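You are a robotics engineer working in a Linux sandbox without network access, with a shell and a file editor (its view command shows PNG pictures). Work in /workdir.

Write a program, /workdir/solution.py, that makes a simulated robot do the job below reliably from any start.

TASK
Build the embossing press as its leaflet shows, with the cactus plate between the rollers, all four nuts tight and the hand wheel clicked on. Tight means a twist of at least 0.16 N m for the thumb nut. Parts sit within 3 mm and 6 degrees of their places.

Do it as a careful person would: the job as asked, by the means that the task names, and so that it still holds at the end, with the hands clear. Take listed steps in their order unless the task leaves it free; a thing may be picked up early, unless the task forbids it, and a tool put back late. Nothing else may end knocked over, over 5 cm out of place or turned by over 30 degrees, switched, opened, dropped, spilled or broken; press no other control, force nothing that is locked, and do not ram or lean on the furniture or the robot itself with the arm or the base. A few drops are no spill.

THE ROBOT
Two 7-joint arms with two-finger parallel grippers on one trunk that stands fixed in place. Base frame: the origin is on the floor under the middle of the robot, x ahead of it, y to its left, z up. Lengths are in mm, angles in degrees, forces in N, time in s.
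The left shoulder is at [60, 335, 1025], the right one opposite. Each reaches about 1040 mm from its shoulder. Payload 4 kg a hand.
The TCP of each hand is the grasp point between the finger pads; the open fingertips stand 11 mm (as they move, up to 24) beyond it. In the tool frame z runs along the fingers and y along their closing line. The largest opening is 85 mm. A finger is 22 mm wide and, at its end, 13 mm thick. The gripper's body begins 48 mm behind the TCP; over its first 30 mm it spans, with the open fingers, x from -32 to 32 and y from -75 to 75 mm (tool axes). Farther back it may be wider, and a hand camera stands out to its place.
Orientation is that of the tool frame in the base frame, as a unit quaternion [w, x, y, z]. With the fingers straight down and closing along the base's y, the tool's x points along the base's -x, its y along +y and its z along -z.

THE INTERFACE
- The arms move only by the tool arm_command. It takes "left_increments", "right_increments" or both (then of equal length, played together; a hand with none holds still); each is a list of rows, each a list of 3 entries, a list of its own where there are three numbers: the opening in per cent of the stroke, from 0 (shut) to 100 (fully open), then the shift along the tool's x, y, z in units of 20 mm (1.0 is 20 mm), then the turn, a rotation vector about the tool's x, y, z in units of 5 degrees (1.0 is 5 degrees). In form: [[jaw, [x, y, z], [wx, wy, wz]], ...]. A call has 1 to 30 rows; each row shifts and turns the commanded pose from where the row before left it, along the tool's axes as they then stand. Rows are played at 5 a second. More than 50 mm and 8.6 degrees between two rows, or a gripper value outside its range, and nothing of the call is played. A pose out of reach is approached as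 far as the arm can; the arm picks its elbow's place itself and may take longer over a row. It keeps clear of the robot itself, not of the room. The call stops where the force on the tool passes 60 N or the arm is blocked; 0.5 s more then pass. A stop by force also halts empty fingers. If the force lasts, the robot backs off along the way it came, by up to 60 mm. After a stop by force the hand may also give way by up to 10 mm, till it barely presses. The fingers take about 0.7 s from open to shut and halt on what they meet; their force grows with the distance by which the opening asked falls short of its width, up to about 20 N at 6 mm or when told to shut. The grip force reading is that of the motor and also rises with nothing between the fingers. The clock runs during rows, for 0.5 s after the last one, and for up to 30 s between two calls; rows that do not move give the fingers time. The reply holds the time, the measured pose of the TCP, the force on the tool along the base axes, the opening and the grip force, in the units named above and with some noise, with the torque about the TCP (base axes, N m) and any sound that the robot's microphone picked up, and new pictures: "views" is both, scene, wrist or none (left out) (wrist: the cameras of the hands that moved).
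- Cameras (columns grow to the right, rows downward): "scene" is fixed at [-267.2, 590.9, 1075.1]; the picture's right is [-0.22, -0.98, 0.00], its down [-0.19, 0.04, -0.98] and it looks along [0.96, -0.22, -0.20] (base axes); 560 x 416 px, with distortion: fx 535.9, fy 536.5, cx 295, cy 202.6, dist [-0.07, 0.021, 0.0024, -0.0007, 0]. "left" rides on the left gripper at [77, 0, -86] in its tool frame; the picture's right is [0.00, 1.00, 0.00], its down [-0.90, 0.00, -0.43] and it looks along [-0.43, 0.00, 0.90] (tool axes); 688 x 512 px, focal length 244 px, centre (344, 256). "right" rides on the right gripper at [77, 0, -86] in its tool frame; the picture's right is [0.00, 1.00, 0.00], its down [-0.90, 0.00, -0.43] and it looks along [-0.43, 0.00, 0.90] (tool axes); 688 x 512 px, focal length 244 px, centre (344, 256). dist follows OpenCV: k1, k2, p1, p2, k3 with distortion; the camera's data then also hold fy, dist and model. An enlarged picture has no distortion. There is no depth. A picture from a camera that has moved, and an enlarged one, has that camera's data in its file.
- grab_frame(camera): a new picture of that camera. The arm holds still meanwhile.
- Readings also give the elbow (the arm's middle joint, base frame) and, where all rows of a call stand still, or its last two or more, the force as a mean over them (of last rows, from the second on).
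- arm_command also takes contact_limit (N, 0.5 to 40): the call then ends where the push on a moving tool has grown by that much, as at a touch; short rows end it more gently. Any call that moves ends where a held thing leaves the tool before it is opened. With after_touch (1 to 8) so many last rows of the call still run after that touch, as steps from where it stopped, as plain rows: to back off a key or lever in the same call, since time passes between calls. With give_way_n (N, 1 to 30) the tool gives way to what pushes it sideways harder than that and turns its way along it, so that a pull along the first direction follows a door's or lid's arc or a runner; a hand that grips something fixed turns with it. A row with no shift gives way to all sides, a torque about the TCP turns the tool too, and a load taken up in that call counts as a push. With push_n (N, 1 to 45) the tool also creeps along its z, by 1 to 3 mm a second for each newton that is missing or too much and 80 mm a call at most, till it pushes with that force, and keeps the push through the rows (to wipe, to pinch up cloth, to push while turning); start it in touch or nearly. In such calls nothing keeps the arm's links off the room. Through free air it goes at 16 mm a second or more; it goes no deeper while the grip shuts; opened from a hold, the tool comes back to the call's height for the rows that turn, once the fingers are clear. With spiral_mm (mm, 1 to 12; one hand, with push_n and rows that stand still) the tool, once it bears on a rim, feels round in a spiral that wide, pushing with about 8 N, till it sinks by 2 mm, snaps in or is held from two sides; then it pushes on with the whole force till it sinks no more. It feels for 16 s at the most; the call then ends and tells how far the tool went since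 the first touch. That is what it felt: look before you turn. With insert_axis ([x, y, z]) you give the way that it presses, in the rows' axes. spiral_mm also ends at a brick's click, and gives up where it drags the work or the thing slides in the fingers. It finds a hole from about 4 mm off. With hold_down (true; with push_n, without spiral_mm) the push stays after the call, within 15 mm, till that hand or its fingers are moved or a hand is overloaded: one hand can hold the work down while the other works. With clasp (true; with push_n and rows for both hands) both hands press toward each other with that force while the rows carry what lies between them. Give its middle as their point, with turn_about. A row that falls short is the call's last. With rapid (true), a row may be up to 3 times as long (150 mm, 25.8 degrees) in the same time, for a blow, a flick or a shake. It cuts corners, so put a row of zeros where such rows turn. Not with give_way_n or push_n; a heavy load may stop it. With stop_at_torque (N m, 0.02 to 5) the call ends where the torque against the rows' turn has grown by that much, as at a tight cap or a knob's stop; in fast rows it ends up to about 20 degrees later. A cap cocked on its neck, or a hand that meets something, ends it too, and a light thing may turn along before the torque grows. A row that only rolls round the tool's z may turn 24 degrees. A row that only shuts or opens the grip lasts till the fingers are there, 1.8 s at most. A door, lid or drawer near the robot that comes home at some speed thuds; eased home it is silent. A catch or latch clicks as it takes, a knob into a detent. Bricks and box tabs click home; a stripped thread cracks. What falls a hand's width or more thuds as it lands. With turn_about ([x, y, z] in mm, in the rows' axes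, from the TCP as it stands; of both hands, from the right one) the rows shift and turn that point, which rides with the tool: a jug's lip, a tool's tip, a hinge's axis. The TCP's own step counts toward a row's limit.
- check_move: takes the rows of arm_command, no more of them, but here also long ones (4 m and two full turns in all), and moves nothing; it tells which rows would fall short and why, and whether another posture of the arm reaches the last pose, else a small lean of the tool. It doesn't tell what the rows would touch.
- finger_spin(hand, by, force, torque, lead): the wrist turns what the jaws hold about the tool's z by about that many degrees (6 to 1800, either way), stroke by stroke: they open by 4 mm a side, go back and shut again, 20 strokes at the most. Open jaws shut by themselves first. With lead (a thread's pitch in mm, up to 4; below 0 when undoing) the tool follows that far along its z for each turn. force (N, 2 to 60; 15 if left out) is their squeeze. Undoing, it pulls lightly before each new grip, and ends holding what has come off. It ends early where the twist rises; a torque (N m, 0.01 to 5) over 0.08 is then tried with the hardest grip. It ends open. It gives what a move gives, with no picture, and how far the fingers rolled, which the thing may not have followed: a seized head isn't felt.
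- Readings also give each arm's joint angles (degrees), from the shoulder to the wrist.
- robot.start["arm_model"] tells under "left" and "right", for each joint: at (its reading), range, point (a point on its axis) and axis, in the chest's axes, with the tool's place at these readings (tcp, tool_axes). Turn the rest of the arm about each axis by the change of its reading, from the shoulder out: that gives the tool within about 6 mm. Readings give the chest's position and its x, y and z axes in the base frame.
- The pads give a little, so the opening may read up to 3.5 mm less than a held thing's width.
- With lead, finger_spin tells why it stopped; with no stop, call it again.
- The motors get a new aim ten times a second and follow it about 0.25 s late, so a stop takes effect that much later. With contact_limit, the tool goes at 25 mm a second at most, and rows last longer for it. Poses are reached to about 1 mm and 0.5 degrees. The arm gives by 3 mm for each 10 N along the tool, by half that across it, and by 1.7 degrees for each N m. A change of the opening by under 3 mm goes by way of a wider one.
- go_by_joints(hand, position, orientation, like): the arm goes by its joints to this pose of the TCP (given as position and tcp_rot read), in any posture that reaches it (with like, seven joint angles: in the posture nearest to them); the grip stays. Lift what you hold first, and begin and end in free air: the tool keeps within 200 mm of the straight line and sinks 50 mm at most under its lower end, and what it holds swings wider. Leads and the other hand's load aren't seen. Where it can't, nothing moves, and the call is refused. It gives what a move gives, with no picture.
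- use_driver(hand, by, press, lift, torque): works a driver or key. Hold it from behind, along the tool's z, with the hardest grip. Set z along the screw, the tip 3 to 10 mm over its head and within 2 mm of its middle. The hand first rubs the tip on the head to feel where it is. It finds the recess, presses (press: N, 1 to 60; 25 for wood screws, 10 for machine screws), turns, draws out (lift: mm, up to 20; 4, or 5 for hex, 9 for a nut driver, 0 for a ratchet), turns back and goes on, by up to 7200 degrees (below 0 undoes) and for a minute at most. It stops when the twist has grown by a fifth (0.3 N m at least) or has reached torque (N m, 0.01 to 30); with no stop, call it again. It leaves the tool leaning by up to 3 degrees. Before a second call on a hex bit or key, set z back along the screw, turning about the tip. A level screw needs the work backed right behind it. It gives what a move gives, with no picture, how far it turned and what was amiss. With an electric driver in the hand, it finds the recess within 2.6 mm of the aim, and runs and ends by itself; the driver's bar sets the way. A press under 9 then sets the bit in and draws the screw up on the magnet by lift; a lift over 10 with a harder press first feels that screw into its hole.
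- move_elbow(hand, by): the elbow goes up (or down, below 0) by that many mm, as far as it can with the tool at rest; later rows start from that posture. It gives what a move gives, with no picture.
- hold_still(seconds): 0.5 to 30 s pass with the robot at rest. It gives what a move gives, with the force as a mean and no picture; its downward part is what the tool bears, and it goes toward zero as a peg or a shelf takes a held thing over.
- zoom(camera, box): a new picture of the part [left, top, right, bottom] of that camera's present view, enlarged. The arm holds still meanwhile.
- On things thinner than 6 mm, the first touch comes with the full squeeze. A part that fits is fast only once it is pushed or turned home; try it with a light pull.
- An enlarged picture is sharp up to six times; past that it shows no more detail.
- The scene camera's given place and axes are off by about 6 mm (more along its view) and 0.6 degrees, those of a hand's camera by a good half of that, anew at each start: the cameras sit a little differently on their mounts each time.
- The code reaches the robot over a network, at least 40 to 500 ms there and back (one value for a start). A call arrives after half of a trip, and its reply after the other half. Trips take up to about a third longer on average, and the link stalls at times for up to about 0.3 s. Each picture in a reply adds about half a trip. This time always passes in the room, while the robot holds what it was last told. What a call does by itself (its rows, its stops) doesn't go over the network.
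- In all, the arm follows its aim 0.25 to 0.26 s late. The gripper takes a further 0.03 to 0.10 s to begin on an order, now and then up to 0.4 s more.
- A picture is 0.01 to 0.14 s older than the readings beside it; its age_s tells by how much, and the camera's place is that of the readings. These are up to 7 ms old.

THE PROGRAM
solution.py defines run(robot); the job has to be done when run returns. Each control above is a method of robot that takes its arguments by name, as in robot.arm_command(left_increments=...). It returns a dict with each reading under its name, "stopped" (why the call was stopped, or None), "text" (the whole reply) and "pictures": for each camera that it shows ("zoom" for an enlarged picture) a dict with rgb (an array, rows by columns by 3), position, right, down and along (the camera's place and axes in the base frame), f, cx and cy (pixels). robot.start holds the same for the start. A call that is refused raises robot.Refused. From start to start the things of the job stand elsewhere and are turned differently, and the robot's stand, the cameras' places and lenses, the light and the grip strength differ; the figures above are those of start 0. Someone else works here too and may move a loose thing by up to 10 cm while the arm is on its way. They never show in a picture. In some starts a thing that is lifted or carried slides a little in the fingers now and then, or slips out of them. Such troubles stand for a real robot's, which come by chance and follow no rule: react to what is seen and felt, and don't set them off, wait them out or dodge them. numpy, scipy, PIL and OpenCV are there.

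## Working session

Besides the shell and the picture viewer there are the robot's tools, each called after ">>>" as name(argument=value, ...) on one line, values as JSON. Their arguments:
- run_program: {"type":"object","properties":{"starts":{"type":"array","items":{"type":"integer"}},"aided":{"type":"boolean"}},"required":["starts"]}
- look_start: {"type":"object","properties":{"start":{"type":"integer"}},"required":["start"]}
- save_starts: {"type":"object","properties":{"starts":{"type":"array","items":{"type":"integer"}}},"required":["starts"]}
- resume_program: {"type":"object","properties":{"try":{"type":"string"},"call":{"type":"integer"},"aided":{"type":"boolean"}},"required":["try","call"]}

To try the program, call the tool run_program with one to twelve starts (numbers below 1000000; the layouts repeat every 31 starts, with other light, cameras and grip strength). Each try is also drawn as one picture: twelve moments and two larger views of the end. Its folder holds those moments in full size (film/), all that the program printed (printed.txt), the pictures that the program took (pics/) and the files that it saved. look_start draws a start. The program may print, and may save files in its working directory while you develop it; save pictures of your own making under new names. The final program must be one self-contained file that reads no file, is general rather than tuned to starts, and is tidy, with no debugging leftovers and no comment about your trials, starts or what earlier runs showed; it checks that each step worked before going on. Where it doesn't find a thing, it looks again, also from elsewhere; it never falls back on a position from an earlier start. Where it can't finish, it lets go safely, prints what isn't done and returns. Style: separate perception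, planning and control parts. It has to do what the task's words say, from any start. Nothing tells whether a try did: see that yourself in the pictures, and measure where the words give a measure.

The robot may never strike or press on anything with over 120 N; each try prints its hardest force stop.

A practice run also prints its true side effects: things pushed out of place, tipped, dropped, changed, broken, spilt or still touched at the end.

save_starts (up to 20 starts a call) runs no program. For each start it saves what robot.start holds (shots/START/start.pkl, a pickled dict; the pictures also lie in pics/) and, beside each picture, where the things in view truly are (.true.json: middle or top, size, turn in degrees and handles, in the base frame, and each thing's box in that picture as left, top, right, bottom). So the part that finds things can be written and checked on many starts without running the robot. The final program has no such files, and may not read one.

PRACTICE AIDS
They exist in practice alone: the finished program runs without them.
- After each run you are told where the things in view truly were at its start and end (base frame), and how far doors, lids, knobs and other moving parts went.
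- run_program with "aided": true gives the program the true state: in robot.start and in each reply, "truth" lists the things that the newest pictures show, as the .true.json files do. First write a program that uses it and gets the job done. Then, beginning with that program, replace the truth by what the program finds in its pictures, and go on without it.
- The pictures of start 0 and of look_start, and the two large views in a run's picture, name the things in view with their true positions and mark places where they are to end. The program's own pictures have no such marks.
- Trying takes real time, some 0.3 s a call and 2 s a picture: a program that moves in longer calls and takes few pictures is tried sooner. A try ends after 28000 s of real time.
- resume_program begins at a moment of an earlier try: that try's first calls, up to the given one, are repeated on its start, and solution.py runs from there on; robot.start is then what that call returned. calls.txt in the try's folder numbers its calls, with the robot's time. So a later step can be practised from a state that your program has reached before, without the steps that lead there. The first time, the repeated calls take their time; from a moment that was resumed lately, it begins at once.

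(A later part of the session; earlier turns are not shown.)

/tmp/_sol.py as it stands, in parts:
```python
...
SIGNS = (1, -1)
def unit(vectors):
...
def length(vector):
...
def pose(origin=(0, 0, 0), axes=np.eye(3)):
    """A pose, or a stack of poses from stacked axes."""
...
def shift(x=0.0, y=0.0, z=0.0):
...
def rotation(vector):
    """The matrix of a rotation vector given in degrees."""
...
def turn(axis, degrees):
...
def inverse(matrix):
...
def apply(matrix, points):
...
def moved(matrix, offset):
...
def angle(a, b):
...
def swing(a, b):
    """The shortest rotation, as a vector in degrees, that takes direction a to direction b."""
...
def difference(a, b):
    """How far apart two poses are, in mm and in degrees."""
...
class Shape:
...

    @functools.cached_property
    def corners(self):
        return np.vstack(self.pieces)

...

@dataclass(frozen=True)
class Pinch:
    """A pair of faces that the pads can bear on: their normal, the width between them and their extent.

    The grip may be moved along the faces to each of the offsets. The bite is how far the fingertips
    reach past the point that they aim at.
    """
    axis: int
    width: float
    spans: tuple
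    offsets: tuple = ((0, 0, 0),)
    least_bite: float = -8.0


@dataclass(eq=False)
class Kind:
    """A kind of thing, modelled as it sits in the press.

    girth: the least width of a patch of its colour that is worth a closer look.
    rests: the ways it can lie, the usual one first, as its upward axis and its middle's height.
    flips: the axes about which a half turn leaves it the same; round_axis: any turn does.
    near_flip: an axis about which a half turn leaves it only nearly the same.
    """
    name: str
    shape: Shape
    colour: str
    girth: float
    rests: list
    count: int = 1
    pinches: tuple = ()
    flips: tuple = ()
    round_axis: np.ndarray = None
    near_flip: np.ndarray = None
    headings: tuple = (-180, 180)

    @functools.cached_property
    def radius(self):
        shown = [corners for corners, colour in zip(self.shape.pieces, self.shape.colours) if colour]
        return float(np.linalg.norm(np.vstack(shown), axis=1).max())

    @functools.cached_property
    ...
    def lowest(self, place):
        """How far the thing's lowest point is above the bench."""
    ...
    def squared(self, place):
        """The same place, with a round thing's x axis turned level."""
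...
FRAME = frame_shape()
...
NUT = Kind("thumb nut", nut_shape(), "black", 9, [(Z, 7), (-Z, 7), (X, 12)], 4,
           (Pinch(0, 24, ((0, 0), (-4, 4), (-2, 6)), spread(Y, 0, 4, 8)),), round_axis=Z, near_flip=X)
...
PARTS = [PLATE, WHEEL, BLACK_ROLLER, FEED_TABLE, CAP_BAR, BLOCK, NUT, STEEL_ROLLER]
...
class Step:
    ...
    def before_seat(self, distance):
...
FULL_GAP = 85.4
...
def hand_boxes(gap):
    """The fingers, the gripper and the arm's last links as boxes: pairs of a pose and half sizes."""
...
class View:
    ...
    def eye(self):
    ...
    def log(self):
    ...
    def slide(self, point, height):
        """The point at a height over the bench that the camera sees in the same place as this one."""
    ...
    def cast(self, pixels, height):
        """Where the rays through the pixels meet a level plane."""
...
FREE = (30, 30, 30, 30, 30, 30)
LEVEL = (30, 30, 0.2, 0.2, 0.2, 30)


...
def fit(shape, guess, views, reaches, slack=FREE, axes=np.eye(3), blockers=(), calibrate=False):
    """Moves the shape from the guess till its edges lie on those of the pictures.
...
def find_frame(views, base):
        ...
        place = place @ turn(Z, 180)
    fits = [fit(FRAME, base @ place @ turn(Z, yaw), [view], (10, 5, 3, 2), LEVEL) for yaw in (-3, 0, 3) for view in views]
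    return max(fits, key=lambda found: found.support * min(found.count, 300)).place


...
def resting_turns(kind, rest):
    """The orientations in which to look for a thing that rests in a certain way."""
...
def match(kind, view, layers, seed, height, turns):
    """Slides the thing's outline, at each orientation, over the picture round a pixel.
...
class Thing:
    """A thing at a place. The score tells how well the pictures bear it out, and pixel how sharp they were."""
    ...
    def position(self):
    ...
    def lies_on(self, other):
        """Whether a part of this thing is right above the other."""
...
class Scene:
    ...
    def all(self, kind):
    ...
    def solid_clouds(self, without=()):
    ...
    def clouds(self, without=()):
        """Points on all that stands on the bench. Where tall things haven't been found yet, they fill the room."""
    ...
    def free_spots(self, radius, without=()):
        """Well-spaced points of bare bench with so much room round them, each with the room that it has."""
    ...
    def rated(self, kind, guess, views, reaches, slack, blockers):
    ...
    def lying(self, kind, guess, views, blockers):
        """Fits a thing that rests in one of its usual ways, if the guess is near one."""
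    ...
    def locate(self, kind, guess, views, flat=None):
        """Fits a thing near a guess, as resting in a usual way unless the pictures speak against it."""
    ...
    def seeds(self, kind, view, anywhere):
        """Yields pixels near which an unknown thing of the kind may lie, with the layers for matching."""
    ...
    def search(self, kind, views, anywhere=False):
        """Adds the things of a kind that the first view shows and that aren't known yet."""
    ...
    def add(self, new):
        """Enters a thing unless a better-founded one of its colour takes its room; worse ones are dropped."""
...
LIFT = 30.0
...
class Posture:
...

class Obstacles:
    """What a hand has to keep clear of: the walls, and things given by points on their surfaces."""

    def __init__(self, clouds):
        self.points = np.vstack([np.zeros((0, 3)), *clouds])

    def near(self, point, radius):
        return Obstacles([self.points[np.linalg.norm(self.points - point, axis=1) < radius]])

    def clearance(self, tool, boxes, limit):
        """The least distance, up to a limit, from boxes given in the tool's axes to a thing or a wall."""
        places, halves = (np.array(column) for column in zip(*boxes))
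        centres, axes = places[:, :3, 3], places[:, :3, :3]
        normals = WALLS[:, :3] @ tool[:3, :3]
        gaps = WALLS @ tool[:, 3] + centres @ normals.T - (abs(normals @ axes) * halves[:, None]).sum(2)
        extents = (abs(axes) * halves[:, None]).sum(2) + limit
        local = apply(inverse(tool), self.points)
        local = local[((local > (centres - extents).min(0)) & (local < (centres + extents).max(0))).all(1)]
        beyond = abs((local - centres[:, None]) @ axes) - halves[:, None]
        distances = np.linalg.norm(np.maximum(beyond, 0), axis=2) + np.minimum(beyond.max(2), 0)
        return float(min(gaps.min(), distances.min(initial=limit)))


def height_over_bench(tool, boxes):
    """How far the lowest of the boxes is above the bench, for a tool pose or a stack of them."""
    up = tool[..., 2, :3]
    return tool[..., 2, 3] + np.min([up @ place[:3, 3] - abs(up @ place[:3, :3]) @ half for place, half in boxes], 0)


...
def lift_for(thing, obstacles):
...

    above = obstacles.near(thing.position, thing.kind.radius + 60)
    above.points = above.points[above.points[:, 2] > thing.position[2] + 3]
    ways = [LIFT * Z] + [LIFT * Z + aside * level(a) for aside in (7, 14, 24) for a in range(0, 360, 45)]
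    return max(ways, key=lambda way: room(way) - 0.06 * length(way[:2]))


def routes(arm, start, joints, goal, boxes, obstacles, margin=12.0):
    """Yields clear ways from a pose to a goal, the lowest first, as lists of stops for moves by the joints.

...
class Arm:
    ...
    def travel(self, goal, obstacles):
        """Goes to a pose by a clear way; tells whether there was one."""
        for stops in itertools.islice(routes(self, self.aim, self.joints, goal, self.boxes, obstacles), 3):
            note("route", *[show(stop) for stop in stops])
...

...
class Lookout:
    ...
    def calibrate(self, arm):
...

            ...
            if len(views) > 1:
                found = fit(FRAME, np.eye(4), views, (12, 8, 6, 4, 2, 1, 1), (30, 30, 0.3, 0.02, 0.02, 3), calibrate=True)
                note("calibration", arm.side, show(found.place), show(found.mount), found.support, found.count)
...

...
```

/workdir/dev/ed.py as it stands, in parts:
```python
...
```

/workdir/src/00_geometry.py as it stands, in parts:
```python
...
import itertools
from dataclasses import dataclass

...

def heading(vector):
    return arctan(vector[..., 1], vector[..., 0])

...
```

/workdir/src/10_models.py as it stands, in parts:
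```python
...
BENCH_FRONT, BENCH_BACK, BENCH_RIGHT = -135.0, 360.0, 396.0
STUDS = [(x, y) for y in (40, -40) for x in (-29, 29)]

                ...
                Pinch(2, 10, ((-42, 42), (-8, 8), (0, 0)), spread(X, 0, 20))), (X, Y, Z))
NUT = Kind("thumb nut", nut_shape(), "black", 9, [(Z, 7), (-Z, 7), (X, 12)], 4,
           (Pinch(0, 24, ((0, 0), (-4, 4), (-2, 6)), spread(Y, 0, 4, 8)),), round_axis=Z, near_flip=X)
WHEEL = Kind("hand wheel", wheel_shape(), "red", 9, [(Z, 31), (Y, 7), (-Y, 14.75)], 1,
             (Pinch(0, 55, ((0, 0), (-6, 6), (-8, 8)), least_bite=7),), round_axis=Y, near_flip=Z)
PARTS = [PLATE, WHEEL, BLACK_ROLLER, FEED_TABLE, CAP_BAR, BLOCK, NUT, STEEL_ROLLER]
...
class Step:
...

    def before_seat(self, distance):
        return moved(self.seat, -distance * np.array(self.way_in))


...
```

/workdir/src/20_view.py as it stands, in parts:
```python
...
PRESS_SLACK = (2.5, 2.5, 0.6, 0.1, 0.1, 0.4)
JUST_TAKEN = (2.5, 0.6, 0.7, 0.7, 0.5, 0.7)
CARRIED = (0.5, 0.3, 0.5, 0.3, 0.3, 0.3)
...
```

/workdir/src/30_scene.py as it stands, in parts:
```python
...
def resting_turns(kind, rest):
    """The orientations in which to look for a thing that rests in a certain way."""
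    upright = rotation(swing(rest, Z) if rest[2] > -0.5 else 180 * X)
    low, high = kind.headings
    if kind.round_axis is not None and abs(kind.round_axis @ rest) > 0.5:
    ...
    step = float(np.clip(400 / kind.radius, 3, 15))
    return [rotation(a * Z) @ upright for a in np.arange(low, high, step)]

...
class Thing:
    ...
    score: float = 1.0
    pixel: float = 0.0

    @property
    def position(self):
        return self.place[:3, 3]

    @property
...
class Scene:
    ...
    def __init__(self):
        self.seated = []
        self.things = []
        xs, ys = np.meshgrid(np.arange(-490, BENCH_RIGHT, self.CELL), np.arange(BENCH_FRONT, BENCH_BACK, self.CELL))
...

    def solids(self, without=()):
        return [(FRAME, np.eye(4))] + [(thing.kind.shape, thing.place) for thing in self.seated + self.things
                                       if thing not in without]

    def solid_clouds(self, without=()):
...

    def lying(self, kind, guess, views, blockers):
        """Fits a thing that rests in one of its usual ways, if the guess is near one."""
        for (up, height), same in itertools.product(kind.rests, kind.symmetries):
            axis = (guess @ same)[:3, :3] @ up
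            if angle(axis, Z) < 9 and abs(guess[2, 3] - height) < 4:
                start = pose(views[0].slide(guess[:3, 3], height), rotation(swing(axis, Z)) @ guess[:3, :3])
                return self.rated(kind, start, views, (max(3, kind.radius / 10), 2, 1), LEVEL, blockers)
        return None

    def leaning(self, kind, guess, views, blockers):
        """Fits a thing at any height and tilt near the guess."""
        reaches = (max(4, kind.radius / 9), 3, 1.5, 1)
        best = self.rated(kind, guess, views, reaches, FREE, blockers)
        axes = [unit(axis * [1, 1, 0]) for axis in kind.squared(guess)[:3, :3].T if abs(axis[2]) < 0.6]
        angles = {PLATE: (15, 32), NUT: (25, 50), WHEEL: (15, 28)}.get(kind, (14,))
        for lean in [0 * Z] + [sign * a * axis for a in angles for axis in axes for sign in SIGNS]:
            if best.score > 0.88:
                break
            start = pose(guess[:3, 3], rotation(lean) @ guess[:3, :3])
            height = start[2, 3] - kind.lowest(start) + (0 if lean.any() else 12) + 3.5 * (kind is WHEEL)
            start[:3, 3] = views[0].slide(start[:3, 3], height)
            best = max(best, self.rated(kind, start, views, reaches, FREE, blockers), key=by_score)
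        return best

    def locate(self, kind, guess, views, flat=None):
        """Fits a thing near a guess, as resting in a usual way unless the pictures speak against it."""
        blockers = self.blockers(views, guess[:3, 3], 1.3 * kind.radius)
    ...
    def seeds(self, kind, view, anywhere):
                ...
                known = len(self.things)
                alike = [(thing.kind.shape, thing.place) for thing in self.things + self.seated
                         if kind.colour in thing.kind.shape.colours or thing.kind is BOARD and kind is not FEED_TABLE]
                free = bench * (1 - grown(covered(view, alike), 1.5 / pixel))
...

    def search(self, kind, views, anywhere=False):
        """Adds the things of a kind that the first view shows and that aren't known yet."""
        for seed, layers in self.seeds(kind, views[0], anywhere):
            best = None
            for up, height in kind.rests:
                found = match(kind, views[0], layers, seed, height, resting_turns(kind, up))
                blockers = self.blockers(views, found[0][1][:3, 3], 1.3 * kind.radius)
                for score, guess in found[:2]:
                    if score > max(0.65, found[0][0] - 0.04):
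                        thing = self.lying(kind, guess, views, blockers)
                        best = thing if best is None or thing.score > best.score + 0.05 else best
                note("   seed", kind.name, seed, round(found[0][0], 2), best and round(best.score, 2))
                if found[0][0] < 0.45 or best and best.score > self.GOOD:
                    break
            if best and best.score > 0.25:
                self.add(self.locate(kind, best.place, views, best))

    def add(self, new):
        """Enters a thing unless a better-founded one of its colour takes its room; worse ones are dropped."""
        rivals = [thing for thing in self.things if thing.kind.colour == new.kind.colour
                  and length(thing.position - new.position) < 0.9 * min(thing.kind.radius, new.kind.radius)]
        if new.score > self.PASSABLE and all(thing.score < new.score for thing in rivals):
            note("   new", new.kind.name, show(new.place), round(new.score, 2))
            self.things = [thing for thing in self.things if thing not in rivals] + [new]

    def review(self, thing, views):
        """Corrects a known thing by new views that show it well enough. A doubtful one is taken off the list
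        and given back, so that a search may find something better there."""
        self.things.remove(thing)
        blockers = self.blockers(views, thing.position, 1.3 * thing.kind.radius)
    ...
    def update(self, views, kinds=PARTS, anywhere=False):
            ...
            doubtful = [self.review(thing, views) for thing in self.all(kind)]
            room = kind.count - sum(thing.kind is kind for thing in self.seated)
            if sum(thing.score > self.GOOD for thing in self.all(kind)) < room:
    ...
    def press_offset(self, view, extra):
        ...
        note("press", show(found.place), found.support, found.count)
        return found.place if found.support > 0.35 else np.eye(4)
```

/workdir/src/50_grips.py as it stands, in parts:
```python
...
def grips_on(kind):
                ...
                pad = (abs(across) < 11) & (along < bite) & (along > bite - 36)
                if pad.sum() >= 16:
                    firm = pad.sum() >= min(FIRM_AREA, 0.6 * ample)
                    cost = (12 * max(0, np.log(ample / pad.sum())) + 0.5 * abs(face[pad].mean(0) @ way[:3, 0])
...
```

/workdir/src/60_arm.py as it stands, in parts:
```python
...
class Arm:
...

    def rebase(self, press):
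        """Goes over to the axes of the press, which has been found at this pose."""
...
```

```bash
cd /workdir; export OMP_NUM_THREADS=1 OPENBLAS_NUM_THREADS=1; python3 - <<'E'
import sys; sys.path.insert(0,'dev')
from ed import *
sub(V,'LEVEL = (30, 30, 0.2, 0.2, 0.2, 30)','LEVEL = (30, 30, 0.2, 0.2, 0.2, 30)\nON_BENCH = (30, 30, 0.001, 0.001, 0.001, 30)')
sub(V,'(10, 5, 3, 2), LEVEL) for yaw','(10, 5, 3, 2), ON_BENCH) for yaw')
sub(L,'(30, 30, 0.3, 0.02, 0.02, 3), calibrate=True)','ON_BENCH, calibrate=True)')
E
python3 - <<'E'
import sys; sys.path.insert(0,'dev')
from lib import *
for r in ('019_start4','019_start3','017_start5','017_start18','017_start2','017_start11','017_start23'):
    V=views(r); C=calls(r); B=base_of(r,V,C)
    ids=[i for i in sorted(V) if i<=12][1:5]; s=C[ids[0]][1]['camera']; 
    B0=base_of(r,{i:V[i] for i in ids},C); b=inverse(B0); lev=inverse(shift(b[0,3],b[1,3],740)@turn(Z,show(b)[3]))
    print(r,'old base',show(inverse(B)))
    st=state(r) if '017' in r else None
    if st: print('    exact',show(inverse(st.arms[0].base)))
E
```

```text
019_start4 old base [486.99 411.78 740.07 -45.99  -0.96   0.  ]
019_start3 old base [590.26 307.32 738.89 -45.45  -0.23  -0.13]
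017_start5 old base [ 448.62 -450.02  740.38 -135.21   -0.51    0.52]
    exact [ 448.92 -449.86  740.44 -135.22   -0.5     0.49]
017_start18 old base [591.42 378.13 739.44 -45.1   -0.33   0.42]
    exact [591.57 378.01 739.74 -45.11  -0.29   0.39]
017_start2 old base [635.53 -99.93 739.31 -89.98   0.2    0.48]
    exact [635.6  -99.35 739.49 -90.     0.23   0.44]
017_start11 old base [592.16 377.13 739.45 -45.37  -0.56   0.28]
    exact [592.24 377.29 739.63 -45.4   -0.58   0.28]
017_start23 old base [591.37 378.09 740.21 -45.08  -0.2   -0.07]
    exact [591.16 377.97 740.29 -45.05  -0.19  -0.06]
```

```bash
cd /workdir; export OMP_NUM_THREADS=1 OPENBLAS_NUM_THREADS=1; cat dev/evalplan.py | head -60; python3 - <<'E'
import sys; sys.path.insert(0,'dev')
from lib import *
b=state('018_start18'); a=b.arms[0]; ob=b.lookout.obstacles(); print(show(a.aim),a.joints,Posture(a.shoulder,a.aim).spare,[ (t.kind.name,show(t.place)[:2]) for t in b.scene.things])
bx=hand_boxes(22)
for h in (0,10,25,50,85,130,190):
    T=moved(a.aim,h*Z); P=Posture(a.shoulder,T); print(h,round(ob.clearance(T,bx,40),1),round(Obstacles([]).clearance(T,bx,60),1),round(wall_room(a.shoulder,P.joints)),P.spare.round())
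t=time.time(); [ob.clearance(a.aim,bx,15) for _ in range(100)]; print(time.time()-t,len(ob.points))
t=time.time(); [links(a.shoulder,a.joints) for _ in range(100)]; print(time.time()-t)
E
```

```text
import sys; sys.path.insert(0,'/workdir/dev')
import lib
from lib import *
K={k.name:k for k in PARTS+[LEAFLET,BOARD]}
class R: pass
t=time.time(); print({k.name:len(grips_on(k).costs) for k in PARTS},time.time()-t)
for s in map(int,sys.argv[1:]):
    F,side,things,bare,wood=pickle.load(open(f'/tmp/scene{s}.pkl','rb'))
    r=R(); r.start=calls(f'012_start{s}')[0][2]; b=Builder(r)
    for a in b.arms: a.rebase(shift(z=-740)@F)
    b.arms.sort(key=lambda a:a.side!=side); sc=b.scene; sc.things=[Thing(K[n],*x) for n,*x in things]; sc.bare,sc.wood=bare,wood
    for step in STEPS:
        t=time.time(); main=b.arms[0]
        if sc.all(step.kind):
            th=min(sc.all(step.kind),key=lambda t:length(t.position[:2]-main.shoulder[:2,3])-300*t.score)
            ob=b.lookout.obstacles([th]); seats=seat_stances(main,step,ob); tr=plan_transfer(Stances(main,th.kind,th.place,ob),seats); how='direct'
            if tr is None: tr=plan_staging(b.arms,th,b.spots(th),ob,seats); how='STAGE'
            print(s,step.name,show(th.place)[:2].round(),how,tr and f'{tr.arm.side} grip {inverse(tr.hold)[:3,3].round(1)} tilt {angle(tr.take.tool[:3,2],-Z):.0f} {angle(tr.leave.tool[:3,2],-Z):.0f} open {tr.take.opening-tr.width:.0f} {tr.leave.opening-tr.width:.0f} cost {tr.cost:.0f}',f'{time.time()-t:.1f}s')
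            sc.things.remove(th)
        sc.seated.append(Thing(step.kind,step.seat))
[-266.64  287.7    57.23 -134.05   14.97  179.94] [  42.6   58.9    1.9   59.   -15.4   51.4 -128.9] 30.627860363138716 [('leaflet', array([  7.59, 158.31])), ('leaflet', array([-636.91,  160.23])), ('garden board', array([-408.94,   -1.07])), ('hand wheel', array([307.01,  61.92]))]
0 5.8 11.6 64 31.0
10 6.4 11.6 64 32.0
25 7.2 11.6 64 32.0
50 6.1 11.6 64 31.0
85 10.7 11.6 64 30.0
130 11.6 11.6 64 28.0
190 11.6 11.6 64 18.0
0.4595224857330322 31759
0.05720925331115723
```

```bash
cd /workdir; export OMP_NUM_THREADS=1 OPENBLAS_NUM_THREADS=1; grep -ah "^SEATED" runs/01[678]_*/log.txt | sed -E 's/([0-9]\.[0-9]{2})[0-9]+/\1/g' | awk '{print}' | sort | cut -c8-90 | awk 'NR%2==0' | column -c 200; grep -ah "left the\|slipped\|heard" runs/01[4678]_*/log.txt | sed -E 's/F\[.*j6 [-0-9.]+//' | cut -c1-220 | head
```

```text
#63 go_by_joints {'hand': 'left'} t=162.2 r3.3 c39 [545.6, 325.1, 896.7]  heard: thud | stopped (left hand): the held thing left the tool; the commanded pose is now the measured one
TROUBLE the feed table has left the hand
#206 go_by_joints {'hand': 'left'} t=393.6 r4.8 c72 [553.4, 426.1, 841.8]  stopped (left hand): the held thing left the tool; the commanded pose is now the measured one
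#148 go_by_joints {'hand': 'left'} t=317.6 r4.4 c64 [577.7, 654.0, 923.2]  stopped (left hand): the held thing left the tool; the commanded pose is now the measured onebash: column: command not found
```

```bash
cd /workdir; export OMP_NUM_THREADS=1 OPENBLAS_NUM_THREADS=1; python3 - <<'E'
import glob,re,collections,numpy as np
D=collections.defaultdict(list)
for f in glob.glob('runs/01[678]_*/log.txt'):
    for l in open(f):
        m=re.match(r'SEATED (.*) \[(.*)\] (\S+) (\d+)',l)
        if m:
            v=np.array(m[2].split(),float); D[m[1]].append((np.linalg.norm(v[:3]),np.linalg.norm(v[3:]),float(m[3]),int(m[4])))
for k,v in D.items(): v=np.array(v); print(k,len(v),v[:,:2].max(0).round(1),v[:,2:].min(0).round(2))
E
python3 - <<'E'
import sys; sys.path.insert(0,'dev')
from ed import *
# ---- planning: obstacles and routes
span(P,'class Obstacles:','def height_over_bench','''class Obstacles:
    """What a hand has to keep clear of: the walls, and things given by points on their surfaces."""

    def __init__(self, clouds):
        points = np.vstack([np.zeros((0, 3)), *clouds])
        self.points = points[points[:, 2].argsort()]
        self.heights = self.points[:, 2].copy()

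    def near(self, point, radius, above=-np.inf):
        return Obstacles([self.points[(np.linalg.norm(self.points - point, axis=1) < radius) & (self.heights > above)]])

    def clearance(self, tool, boxes, limit):
        """The least distance, up to a limit, from boxes given in the tool's axes to a thing or a wall."""
        places, halves = (np.array(column) for column in zip(*boxes))
        centres, axes = places[:, :3, 3], places[:, :3, :3]
        planes = np.vstack([WALLS, (0, 0, 1, 0)]) @ tool
        gaps = (planes[:, 3] + centres @ planes[:, :3].T - (abs(planes[:, :3] @ axes) * halves[:, None]).sum(2)).min(0)
        extents = (abs(axes) * halves[:, None]).sum(2) + limit
        local = apply(inverse(tool), self.points[self.heights.searchsorted(gaps[-1] - limit):])
        for k, (low, high) in enumerate(zip((centres - extents).min(0), (centres + extents).max(0))):
            local = local[(local[:, k] > low) & (local[:, k] < high)]
        box, point = np.nonzero((abs(local - centres[:, None]) < extents[:, None]).all(2))
        beyond = abs(np.einsum("ij,ijk->ik", local[point] - centres[box], axes[box])) - halves[box]
        distances = np.linalg.norm(np.maximum(beyond, 0), axis=1) + np.minimum(beyond.max(1), 0)
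        return float(min(gaps[:-1].min(), distances.min(initial=limit)))


''')
sub(P,'''    above = obstacles.near(thing.position, thing.kind.radius + 60)
    above.points = above.points[above.points[:, 2] > thing.position[2] + 3]
''','''    above = obstacles.near(thing.position, thing.kind.radius + 60, thing.position[2] + 3)
''')
span(P,'def routes(arm','@functools.cache\ndef glances','''@dataclass
class Stop:
    """A pose of the tool on a route, with the arm's joint angles there."""
    tool: np.ndarray
    joints: np.ndarray


class Routes:
    """Clear ways for an arm to a goal, the lowest first, as lists of poses for moves by the joints.

    Near an end that has less room than the margin, so much room is enough.
    """

    MARGIN = 12.0
    OPEN_AIR = np.array([0, -70, 200])

    def __init__(self, arm, goal, obstacles):
        self.shoulder, self.boxes, self.obstacles = arm.shoulder, arm.boxes, obstacles
        self.ends = Stop(arm.aim, arm.joints), Stop(goal, Posture(arm.shoulder, goal).joints)
        self.needs = [self.room(end) - 1.5 for end in self.ends]

    def __iter__(self):
        for tight, tools in itertools.product((80, np.inf), self.plain()):
            stops = [self.stop(tool) for tool in tools if min(difference(tool, end.tool)[0] for end in self.ends) > 5]
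            way = [self.ends[0], *stops, self.ends[1]]
            if all(stops) and all(self.passable(*leg, tight) for leg in itertools.pairwise(way)):
                yield [stop.tool for stop in way[1:]]
        way = self.explored()
        if way:
            yield [stop.tool for stop in self.shortened(way)[1:]]

    def stop(self, tool):
        posture = Posture(self.shoulder, tool)
        return Stop(tool, posture.joints) if posture.spare > -2 else None

    def room(self, stop):
        return min(self.obstacles.clearance(stop.tool, self.boxes, self.MARGIN + 3),
                   height_over_bench(stop.tool, self.boxes), wall_room(self.shoulder, stop.joints))

    def passable(self, a, b, tight=np.inf):
        """Whether the joints can swing evenly from one stop to the other. The ends are tight within a distance."""
        errors = [stop.tool[:3, 3] - links(self.shoulder, stop.joints)[2][:3, 3] for stop in (a, b)]
        count = int(max(abs(b.joints - a.joints).max() / 6, difference(a.tool, b.tool)[0] / 14)) + 2
        for share in sorted(np.arange(1, count + 1) / count, key=lambda share: round(share * count) % 4):
            joints = a.joints + share * (b.joints - a.joints)
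            tool = moved(links(self.shoulder, joints)[2], errors[0] + share * (errors[1] - errors[0]))
            needs = [need for end, need in zip(self.ends, self.needs) if length((tool - end.tool)[:3, 3]) < tight]
            sinks = tool[2, 3] < min(a.tool[2, 3], b.tool[2, 3]) - 45
            if sinks or self.room(Stop(tool, joints)) < min([self.MARGIN, *needs]):
                return False
        return True

    def lifted(self, tool, height):
        """The pose raised to a height, and drawn in as far as the arm's reach needs."""
        tool = moved(tool, max(0.0, height - tool[2, 3]) * Z)
        inward = unit((self.shoulder - tool)[:3, 3] * [1, 1, 0])
        return moved(tool, 2.2 * max(0.0, 1 - Posture(self.shoulder, tool).spare) * inward)

    def plain(self):
        """Yields the poses between the ends of the plain ways: straight, lifted, and along the bench's front."""
        start, goal = (end.tool for end in self.ends)
        yield []
        for height in min(start[2, 3], goal[2, 3]) + np.array([25, 50, 85, 130, 190, 260]):
            first, last = self.lifted(start, height), self.lifted(goal, height)
            yield from ([first], [last], [first, last])
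            out, back = (pose((np.clip(tool[0, 3], -260, 120), -40, height), tool[:3, :3]) for tool in (start, goal))
            for middle in ([out], [back], [out, back]):
                yield from (middle, [first, *middle, last])

    def explored(self):
        """A way made of short steps that grow at random from both ends toward open air till two meet, or None."""
        random = np.random.default_rng(0)
        trees = [[[end]] for end in self.ends]
        for side in (0, 1) * 200:
            own, other = trees[side], trees[1 - side][-1]
            way = own[-1 - int(len(own) * random.random() ** 4)]
            tool = way[-1].tool
            step = 25 * unit(self.OPEN_AIR - tool[:3, 3]) + random.normal(0, 20, 3)
            stop = self.stop(pose(tool[:3, 3] + step, rotation(random.normal(0, 6, 3)) @ tool[:3, :3]))
            if stop and self.passable(way[-1], stop):
                own.append([*way, stop])
                if self.passable(stop, other[-1]):
                    return other + own[-1][::-1] if side else own[-1] + other[::-1]
        return None

    def shortened(self, way):
        if len(way) < 3:
            return way
        farthest = next((k for k in range(len(way) - 1, 1, -1) if self.passable(way[0], way[k], 250)), 1)
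        return way[:1] + self.shortened(way[farthest:])


''')
sub(A,'routes(self, self.aim, self.joints, goal, self.boxes, obstacles)','Routes(self, goal, obstacles)')
E
python3 - <<'E'
import sys; sys.path.insert(0,'dev')
from lib import *
b=state('018_start18'); a=b.arms[0]; ob=b.lookout.obstacles(); a.load=Load(NUT,inverse(pose((0,5.6,21),Rotation.from_euler('ZYX',[90,15,180],degrees=True).as_matrix())),24,40)
goal=pose((165.9,-81.2,58),Rotation.from_euler('ZYX',[30,15,180],degrees=True).as_matrix())
t=time.time(); [ob.clearance(a.aim,a.boxes,15) for _ in range(100)]; print(time.time()-t)
t=time.time(); print([show(s).round() for s in next(iter(Routes(a,goal,ob)))],time.time()-t)
t=time.time(); R_=Routes(a,goal,ob); w=R_.explored(); print(len(w),time.time()-t,[show(s.tool).round() for s in R_.shortened(w)],time.time()-t)
E
```

```text
back cap bar 2 [1.2 1.4] [  0.94 109.  ]
front cap bar 1 [1.3 1.4] [  0.95 105.  ]
thumb nut 1 1 [3.2 1.8] [ 0.85 73.  ]
thumb nut 2 1 [3.2 1. ] [ 0.85 78.  ]
thumb nut 3 1 [2.9 1.2] [ 0.87 78.  ]
lower back block 9 [1.4 4.3] [ 0.66 24.  ]
lower front block 9 [3.  1.9] [ 0.83 29.  ]
steel roller 9 [4.3 1.9] [ 0.65 92.  ]
upper back block 9 [1.5 1.5] [ 0.91 51.  ]
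upper front block 8 [2.7 5.6] [ 0.73 62.  ]
right feed table 5 [1.3 0.8] [  0.89 127.  ]
left feed table 4 [1.2 0.9] [  0.87 127.  ]
cactus plate 2 [1.4 0.8] [  0.92 114.  ]
black roller 2 [1.2 2.6] [ 0.8 80. ]
0.11361479759216309
[array([-260.,  -40.,  247., -134.,   15.,  180.]), array([166., -81.,  58.,  30.,  15., 180.])] 0.707251787185669
10 0.7164151668548584 [array([-267.,  288.,   57., -134.,   15.,  180.]), array([-300.,  198.,  104., -150.,   15., -176.]), array([ 46., -74., 170.,  23., -12., 174.]), array([166., -81.,  58.,  30.,  15., 180.])] 0.9000616073608398
```

```bash
cd /workdir; export OMP_NUM_THREADS=1 OPENBLAS_NUM_THREADS=1; python3 - <<'E'
import sys; sys.path.insert(0,'dev')
from ed import *
sub(R,'''                if pad.sum() >= 16:
''','''                if pad.sum() >= 16 and (pad & (abs(across) < 9) & (along < bite - 1.5)).sum() >= 8:
''')
span(R,'@dataclass\nclass Stance:',None,'''def clear_of_bench(tools, widths):
    """For a stack of tool poses, whether the hand stays above the bench while it holds these widths and lets go."""
    clear = np.zeros(len(tools), bool)
    for width in set(widths):
        own = widths == width
        for boxes, gap in ((hand_boxes(width)[:10], BENCH_GAP), (hand_boxes(width)[10:], 8),
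                           (hand_boxes(min(width + 9, FULL_GAP))[:10], BENCH_GAP)):
            own[own] = height_over_bench(tools[own], boxes) > gap
        clear |= own
    return clear


@dataclass
class Stance:
    """A hand at a thing: the tool's pose, the opening with which it comes or goes, and a cost."""
    tool: np.ndarray
    opening: float
    cost: float


class Stances:
    """For each grip on a thing at a place, how well an arm can stand there with it.

    The hand takes the thing up from there along the way out, or leaves it there after bringing it in.
    A thing that lies askew to the place, to be turned by the shutting fingers, is given as points.
    """

    def __init__(self, arm, kind, place, obstacles, way_out=LIFT * Z, allowed=True, grips=None, spinning=False, askew=None):
        self.arm, self.grips, self.way_out = arm, grips or grips_on(kind), way_out
        self.spinning, self.askew = spinning, askew is not None and Obstacles([askew])
        self.places = kind.squared(place) @ kind.symmetries
        self.obstacles = obstacles.near(place[:3, 3], 330)
        self.known = {}
        downward = -self.grips.tools[:, :3, 2] @ self.places[:, 2, :3].T
        grips, places = np.nonzero((downward > (0.998 if spinning else 0.42)) & np.reshape(allowed, (-1, 1)))
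        tools = self.places[places] @ self.grips.tools[grips]
        clear = clear_of_bench(tools, self.grips.widths[grips])
        tools, grips, places = tools[clear], grips[clear], places[clear]
        self.above_bench = np.isin(np.arange(len(downward)), grips)
        posture = Posture(arm.shoulder, tools)
        spare = np.minimum(posture.spare, Posture(arm.shoulder, pose(tools[:, :3, 3] + way_out, tools[:, :3, :3])).spare)
        cost = (0.5 * angle(tools[:, :3, 2], -Z) + 1.5 * np.maximum(0, 8 - spare)
                + abs(posture.roll) / (6 if spinning else 40))
        self.costs = np.full(downward.shape, np.inf)
        self.costs[grips, places] = np.where(spare > 0, cost, np.inf)
        self.least = self.costs.min(1)

    def room(self, tool, width, opening, limit):
        """The least clearance of the hand at the thing, on its way out with it and on its way without."""
        checks = [(tool, opening), (tool, width)]
        checks += [(tool @ shift(z=-APPROACH * share), opening) for share in (0.3, 0.65, 1)]
        checks += [(moved(tool, self.way_out * share), width) for share in (0.3, 0.65, 1)]
        checks += [(tool @ turn(Z, a), opening) for a in range(30, 360, 30) if self.spinning]
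        for place, gap in checks:
            limit = self.obstacles.clearance(place, hand_boxes(gap), limit)
            if limit < 1:
                break
        return limit

    def stance(self, tool, width, cost):
        """The stance at a tool pose with the opening that serves best, or None if the hand has no room."""
        found = []
        for spare, penalty in ((16, 4), (28, 4)) if self.askew else ((9, 4), (16, 0)):
            opening = min(width + spare, FULL_GAP)
            if self.askew and self.askew.clearance(tool, hand_boxes(opening), 3) < 3:
                continue
            room = self.room(tool, width, opening, 5.0)
            if room < 1 or wall_room(self.arm.shoulder, Posture(self.arm.shoulder, tool).joints) < 15:
                break
            found.append(Stance(tool, opening, cost + penalty + 3 * (5 - room)))
        return cheapest(found)

    def best(self, grip):
        """The best clear stance with one of the grips, or None."""
        if grip not in self.known:
            found = None
            for k in self.costs[grip].argsort()[:14]:
                if self.costs[grip, k] < (found.cost if found else np.inf):
                    tool = self.places[k] @ self.grips.tools[grip]
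                    found = cheapest([found, self.stance(tool, self.grips.widths[grip], self.costs[grip, k])])
            self.known[grip] = found
        return self.known[grip]

    def usable(self, allowed, most=80):
        """Which of the allowed grips have a clear stance, as far as the cheapest ones go."""
        usable, costs = np.zeros(len(self.least), bool), np.where(allowed, self.grips.costs + self.least, np.inf)
        for grip in costs.argsort()[:1500]:
            if usable.sum() == most or np.isinf(costs[grip]):
                break
            usable[grip] = self.best(grip) is not None
        return usable


def cheapest(options):
    return min(filter(None, options), key=lambda option: option.cost, default=None)


@dataclass
class Transfer:
    """How an arm takes a thing from one place to another. hold is the thing's pose in the tool's axes."""
    arm: object
    hold: np.ndarray
    width: float
    take: Stance
    lift: np.ndarray
    leave: Stance
    firm: bool
    cost: float

    @property
    def place(self):
        return self.leave.tool @ self.hold


def plan_transfer(takes, leaves, bound=np.inf):
    """The best transfer by a grip that serves at both places and costs less than the bound, or None."""
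    grips, best = takes.grips, None
    least = grips.costs + takes.least + leaves.least
    for tried, grip in enumerate(least.argsort()[:900]):
        if least[grip] >= bound - 2 or best and tried > 120:
            break
        take = takes.best(grip)
        leave = take and leaves.best(grip)
        if leave and grips.costs[grip] + take.cost + leave.cost < bound:
            bound = grips.costs[grip] + take.cost + leave.cost
            best = Transfer(takes.arm, inverse(grips.tools[grip]), grips.widths[grip], take, takes.way_out, leave,
                            grips.firm[grip], bound)
    return best


@dataclass
class Load:
    """A thing in the hand: its pose in the tool's axes, the width held and the opening that frees it."""
    kind: Kind
    hold: np.ndarray
    width: float
    opening: float

    @property
    def grips(self):
        return Grips(inverse(self.hold)[None], np.array([self.width]), np.zeros(1), np.ones(1, bool))


def places_on(spot, kind, up):
    """Poses in which a thing lies on a spot with one of its axes up."""
    for degrees in range(0, 360, 360 if kind.round_axis is not None and kind.round_axis @ up else 30):
        axes = rotation(degrees * Z) @ upright(up)
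        yield pose(spot - kind.lowest(pose(axes=axes)) * Z, axes)


class Planner:
    """Chooses which thing is to be moved next for a step, and how. The first of the arms builds the press."""

    # Where the fingers would meet the bench before the thing does, it is let go so far above it.
    CLEARANCES = (0, 4, 9)
    SKEWS = (15, -15, 30, -30)

    def __init__(self, scene, arms):
        self.scene, self.arms = scene, arms

    def obstacles(self, without=()):
        return Obstacles(self.scene.clouds(without))

    def choose(self, kind):
        """The loose thing of a kind that is to be tried first."""
        return min(self.scene.all(kind), key=lambda thing: (
            1000 * thing.failures + self.arms[0].distance(thing.position) - 300 * thing.score))

    def cover(self, thing):
        """The topmost of the loose parts that lie on a thing, or None."""
        above = [other for other in self.scene.loose_parts(but=thing) if other.lies_on(thing)]
        return above and (self.cover(above[0]) or above[0]) or None

    def neighbours(self, thing):
        """The loose parts that may be in the way of a hand at the thing, the nearest first."""
        def gap(other):
            return np.linalg.norm(other.cloud - thing.position, axis=1).min() - thing.kind.radius

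        return sorted((other for other in self.scene.loose_parts(but=thing) if gap(other) < 25), key=gap)

    def spots(self, thing, away_from=None):
        """Free spots for a thing, the handiest first."""
        def cost(spot):
            point, room = spot
            main, other = (arm.distance(point) for arm in self.arms)
            crowding = 5 * max(0, 150 - length(point - away_from.position)) if away_from else 0
            return (2 * max(0, thing.kind.radius + 30 - room) + max(0, main - 660) + 0.3 * max(0, other - 800)
                    + 0.05 * length(point - thing.position) + crowding)

        spots = self.scene.free_spots(min(thing.kind.radius, 45) + 4, [thing])
        return [point for point, _ in sorted(spots, key=cost)[:6]]

    def takes(self, thing, skew=0):
        """Each arm's stances at a thing. With a skew, the fingers turn it by so much as they shut."""
        obstacles, lift = self.obstacles([thing]), lift_for(thing, Obstacles(self.scene.solid_clouds([thing])))
        place = pose(thing.position, rotation(skew * Z) @ thing.place[:3, :3])
        return [Stances(arm, thing.kind, place, obstacles, lift, askew=thing.cloud if skew else None) for arm in self.arms]

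    def seats(self, step, thing):
        """The stances in which a step's part can be brought home."""
        grips, spinning = grips_on(step.kind), step.kind is NUT
        allowed = grips.widths == step.kind.pinches[0].width
        if spinning:
            allowed &= abs(grips.tools[:, :2, 3]).max(1) < 2
        return Stances(self.arms[0], step.kind, step.seat, self.obstacles([thing]), -step.standoff * step.way, allowed,
                       spinning=spinning)

    def staging(self, thing, takes, seats=None, away_from=None):
        """A transfer that lays a thing on a free spot, or None.

        Given stances at its seat, it is laid so that it can go on from there with a firm grip. Failing
        that, it is laid the right way up, or else on a side.
        """
        kind, obstacles, spots = thing.kind, self.obstacles([thing]), self.spots(thing, away_from)
        sides = dict.fromkeys(tuple(up) for up, _ in kind.rests)
        goals = [(Z, seats)] * bool(seats) + [(np.array(up), None) for up in sides]
        for (up, onward), clearance in itertools.product(goals, self.CLEARANCES):
            resting = next(places_on(clearance * Z, kind, up))
            fitting = Stances(self.arms[0], kind, resting, Obstacles([])).above_bench
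            usable = [(take, grips) for take in takes for grips in [take.usable(fitting)] if grips.any()]
            onward_grips = onward and usable and onward.usable(fitting & onward.grips.firm)
            for spot in spots:
                best = None
                for (take, grips), place in itertools.product(usable, places_on(spot + clearance * Z, kind, up)):
                    leaves = Stances(take.arm, kind, place, obstacles, allowed=grips)
                    transfer = plan_transfer(take, leaves, best.cost if best else np.inf)
                    if transfer and onward:
                        retakes = Stances(onward.arm, kind, moved(place, -clearance * Z), obstacles, allowed=onward_grips)
                        then = plan_transfer(retakes, onward)
                        transfer = then and replace(transfer, cost=transfer.cost + then.cost / 2)
                    if transfer:
                        best = cheapest([best, replace(transfer, cost=transfer.cost + 20 * (take.arm is not self.arms[0]))])
                if best:
                    return best
        return None

    def aside(self, thing, away_from):
        """A transfer that takes a thing out of another's way, or None."""
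        transfers = (self.staging(thing, self.takes(thing, skew), away_from=away_from) for skew in (0, *self.SKEWS))
        return next(filter(None, transfers), None)

    def toward_seat(self, step, thing):
        """A transfer of a step's part and whether it ends in the seat, rather than on the bench; or None and False."""
        takes, seats = self.takes(thing), self.seats(step, thing)
        direct = plan_transfer(takes[0], seats)
        staging = None if direct and direct.firm else self.staging(thing, takes, seats)
        if direct and not staging:
            return direct, True
        for skew in self.SKEWS:
            staging = staging or self.staging(thing, self.takes(thing, skew), seats)
        return staging, False

    def put_down(self, arm):
        """A stance in which an arm can lay what it holds on a free spot, or None."""
        load, obstacles = arm.load, self.obstacles()
        spots = self.spots(Thing(load.kind, arm.aim @ load.hold))
        for (up, _), clearance, spot in itertools.product(load.kind.rests, self.CLEARANCES, spots):
            stance = cheapest(Stances(arm, load.kind, place, obstacles, grips=load.grips).best(0)
                              for place in places_on(spot + clearance * Z, load.kind, up))
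            if stance:
                return stance
        return None
''')
sub(G,'from dataclasses import dataclass','from dataclasses import dataclass, replace')
sub(G,'def heading(vector):','''def upright(up):
    """A rotation that turns one of a thing's axes upward."""
    return rotation(swing(up, Z) if up[2] > -0.5 else 180 * X)


def heading(vector):''')
sub(S,'''    upright = rotation(swing(rest, Z) if rest[2] > -0.5 else 180 * X)
''','')
sub(S,'rotation(a * Z) @ upright for','rotation(a * Z) @ upright(rest) for')
sub(S,'''    pixel: float = 0.0

''','''    pixel: float = 0.0
    failures: int = 0

''')
sub(S,'        self.seated = []\n','        self.seated = {}\n')
sub(S,'''    def solids(self, without=()):
        return [(FRAME, np.eye(4))] + [(thing.kind.shape, thing.place) for thing in self.seated + self.things
                                       if thing not in without]
''','''    def loose_parts(self, but=None):
        return [thing for thing in self.things if thing.kind in PARTS and thing is not but]

    def everything(self):
        return [*self.seated.values(), *self.things]

    def solids(self, without=()):
        return [(FRAME, np.eye(4))] + [(thing.kind.shape, thing.place) for thing in self.everything() if thing not in without]
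''')
sub(S,'for thing in self.things + self.seated\n','for thing in self.everything()\n')
sub(S,'sum(thing.kind is kind for thing in self.seated)','sum(step.kind is kind for step in self.seated)')
span(S,'    def lying(self','    def locate(','''    def lying(self, kind, guess, views, blockers):
        """Fits a thing that rests in one of its usual ways, if the guess is near one."""
        rests = sorted(kind.rests, key=lambda rest: abs(guess[2, 3] - rest[1]))
        for (up, height), same in itertools.product(rests, kind.symmetries):
            axis = (guess @ same)[:3, :3] @ up
            if angle(axis, Z) < 9 and abs(guess[2, 3] - height) < 4:
                start = pose(views[0].slide(guess[:3, 3], height), rotation(swing(axis, Z)) @ guess[:3, :3])
                return self.rated(kind, start, views, (max(3, kind.radius / 10), 2, 1), LEVEL, blockers)
        return None

    def leaning(self, kind, guess, views, blockers):
        """Fits a thing at any height and tilt near the guess."""
        reaches = (max(4, kind.radius / 9), 3, 1.5, 1)
        best = self.rated(kind, guess, views, reaches, FREE, blockers)
        axes = [unit(axis * [1, 1, 0]) for axis in kind.squared(guess)[:3, :3].T if abs(axis[2]) < 0.6]
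        for degrees, enough in ((0, 0.88), (14, 0.88), (30, 0.82), (48, 0.78))[:2 + len(views)]:
            for lean in [sign * degrees * axis for axis in axes for sign in SIGNS] if degrees else [0 * Z]:
                if best.score > enough:
                    return best
                start = pose(guess[:3, 3], rotation(lean) @ guess[:3, :3])
                floor = start[2, 3] - kind.lowest(start) + (0 if degrees else 12)
                start[:3, 3] = views[0].slide(start[:3, 3], max(floor, start[2, 3] * (kind.lowest(guess) > 25)))
                best = max(best, self.rated(kind, start, views, reaches, FREE, blockers), key=by_score)
        return best

''')
span(S,'    def search(self','    def add(self','''    def search(self, kind, views, anywhere=False):
        """Adds the things of a kind that the first view shows and that aren't known yet.

        They are looked for on the bench and in their holders or, with anywhere, also on top of the press.
        """
        for seed, layers in self.seeds(kind, views[0], anywhere):
            floors = [floor for floor in PRESS_FLOORS if (abs(views[0].cast(seed, floor)[:2]) < (115, 70)).all()]
            found = [self.find_on(floor, kind, views, layers, seed) for floor in [0] + floors * anywhere]
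            best = max(filter(None, found), key=by_score, default=None)
            if best and best.score > 0.25:
                self.add(self.locate(kind, best.place, views, best))

    def find_on(self, floor, kind, views, layers, seed):
        """The best fit of a thing that rests on a floor at some height, near a pixel of the first view; or None."""
        best = None
        for up, height in kind.rests:
            found = match(kind, views[0], layers, seed, floor + height, resting_turns(kind, up))
            blockers = self.blockers(views, found[0][1][:3, 3], 1.3 * kind.radius)
            for score, guess in found[:2]:
                if score > max(0.6, found[0][0] - 0.04):
                    thing = (self.rated(kind, guess, views, (9, 5, 3, 1.5, 1), FREE, blockers) if floor
                             else self.lying(kind, guess, views, blockers))
                    best = thing if best is None or thing.score > best.score + 0.05 else best
            note("   seed", kind.name, seed, floor, round(found[0][0], 2), best and round(best.score, 2))
            if found[0][0] < 0.45 or best and best.score > self.GOOD:
                break
        return best

''')
sub(S,'''        return found.place if found.support > 0.35 else np.eye(4)
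''','''        return found.place if found.support > 0.35 else np.eye(4)

    def shows_seated(self, step, view):
        """Whether a view of the press shows a step's part in its seat; None where it shows too little of it."""
        seat = self.press_offset(view, [(step.kind.shape, step.seat)]) @ step.seat
        blockers = self.solids([self.seated.get(step)])
        seen = fit(step.kind.shape, seat, [view], (4, 2, 1), SEAT_SLACK, blockers=blockers)
        distance, degrees = difference(seat, seen.place)
        note("SEAT", step.name, show(inverse(seat) @ seen.place), seen.support, seen.count)
        return seen.support > 0.5 and distance < 5 and degrees < 7 if seen.count > 20 else None
''')
sub(V,'JUST_TAKEN =','SEAT_SLACK = (2, 2, 1, 2, 2, 2)\nJUST_TAKEN =')
sub(M,'STUDS = [','PRESS_FLOORS = (10, 30, 48, 66, 84)\nSTUDS = [')
sub(M,'''    def before_seat(self, distance):
        return moved(self.seat, -distance * np.array(self.way_in))
''','''    @property
    def way(self):
        return np.array(self.way_in, float)
''')
sub(M,'[(Z, 7), (-Z, 7), (X, 12)]','[(Z, 7), (X, 12.2), (-Z, 7)]')
sub(M,'[(Z, 31), (Y, 7), (-Y, 14.75)]','[(Z, 31), (Z, 27.5), (Y, 7.1), (-Y, 14.75)]')
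sub(M,'(Pinch(0, 55, ((0, 0), (-6, 6), (-8, 8)), least_bite=7),)','(Pinch(0, 55, ((0, 0), (-6, 6), (-7, 7)), least_bite=4),)')
sub(A,'''    def rebase(self, press):''','''    def distance(self, point):
        """How far a point is from the shoulder, seen from above."""
        return length(self.shoulder[:2, 3] - point[:2])

    def rebase(self, press):''')
E
```

```text
(no output)
```

```bash
cd /workdir; export OMP_NUM_THREADS=1 OPENBLAS_NUM_THREADS=1; python3 - <<'E'
import pickle
for n in (322,323,325):
    a,kw,d=pickle.load(open(f'runs/018_start18/call{n}.pkl','rb')); print({k:v for k,v in d.items() if not k.startswith(('left_','right_','chest','text'))}); 
print(d['text'][-400:])
a,kw,d=pickle.load(open('runs/014_start11/call063.pkl','rb')); print({k:v for k,v in d.items() if not k.startswith(('left_','right_','chest','text'))}); 
E
```

```text
{'stopped': 'stopped in row 3 (left hand): it sank and bears again, or is held from two sides; the commanded pose is now the measured one', 't': 656.2, "left joints allow a turn about the tool's z of": [220.0, -210.0], 'the left tool went since the first touch': [-2.6, 0.0, -5.9], 'stopped in row 3 (left hand)': 'it sank and bears again, or is held from two sides; the commanded pose is now the measured one', 'pictures': {}}
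{'stopped': None, 't': 717.4, 'fingers rolled': 920.0, 'strokes': 6, 'pictures': {}}
{'stopped': 'the twist at the wrist rose to the torque asked for', 't': 826.0, 'fingers rolled': 336.0, 'strokes': 4, 'pictures': {}}
n force: [0.06, 0.06, -0.05]
right_torque: [-0.01, 0.01, 0.01]
right_finger_gap: 85.3
right_gripper_force: 0.1
right_joint angles: [42.7, -0.6, 3.6, 99.9, 0.0, 80.6, 1.0]
right_elbow: [59.9, -338.0, 1445.1]
chest position: [0.7, -0.4, 1025.3]
chest axes: [[1.0, 0.0, 0.0], [0.0, 1.0, 0.0], [0.0, 0.0, 1.0]]
fingers rolled: 336.0
strokes: 4
stopped: the twist at the wrist rose to the torque asked for
{'stopped': 'stopped (left hand): the held thing left the tool; the commanded pose is now the measured one', 't': 162.2, 'heard': 'thud', 'stopped (left hand)': 'the held thing left the tool; the commanded pose is now the measured one', 'pictures': {}}
```

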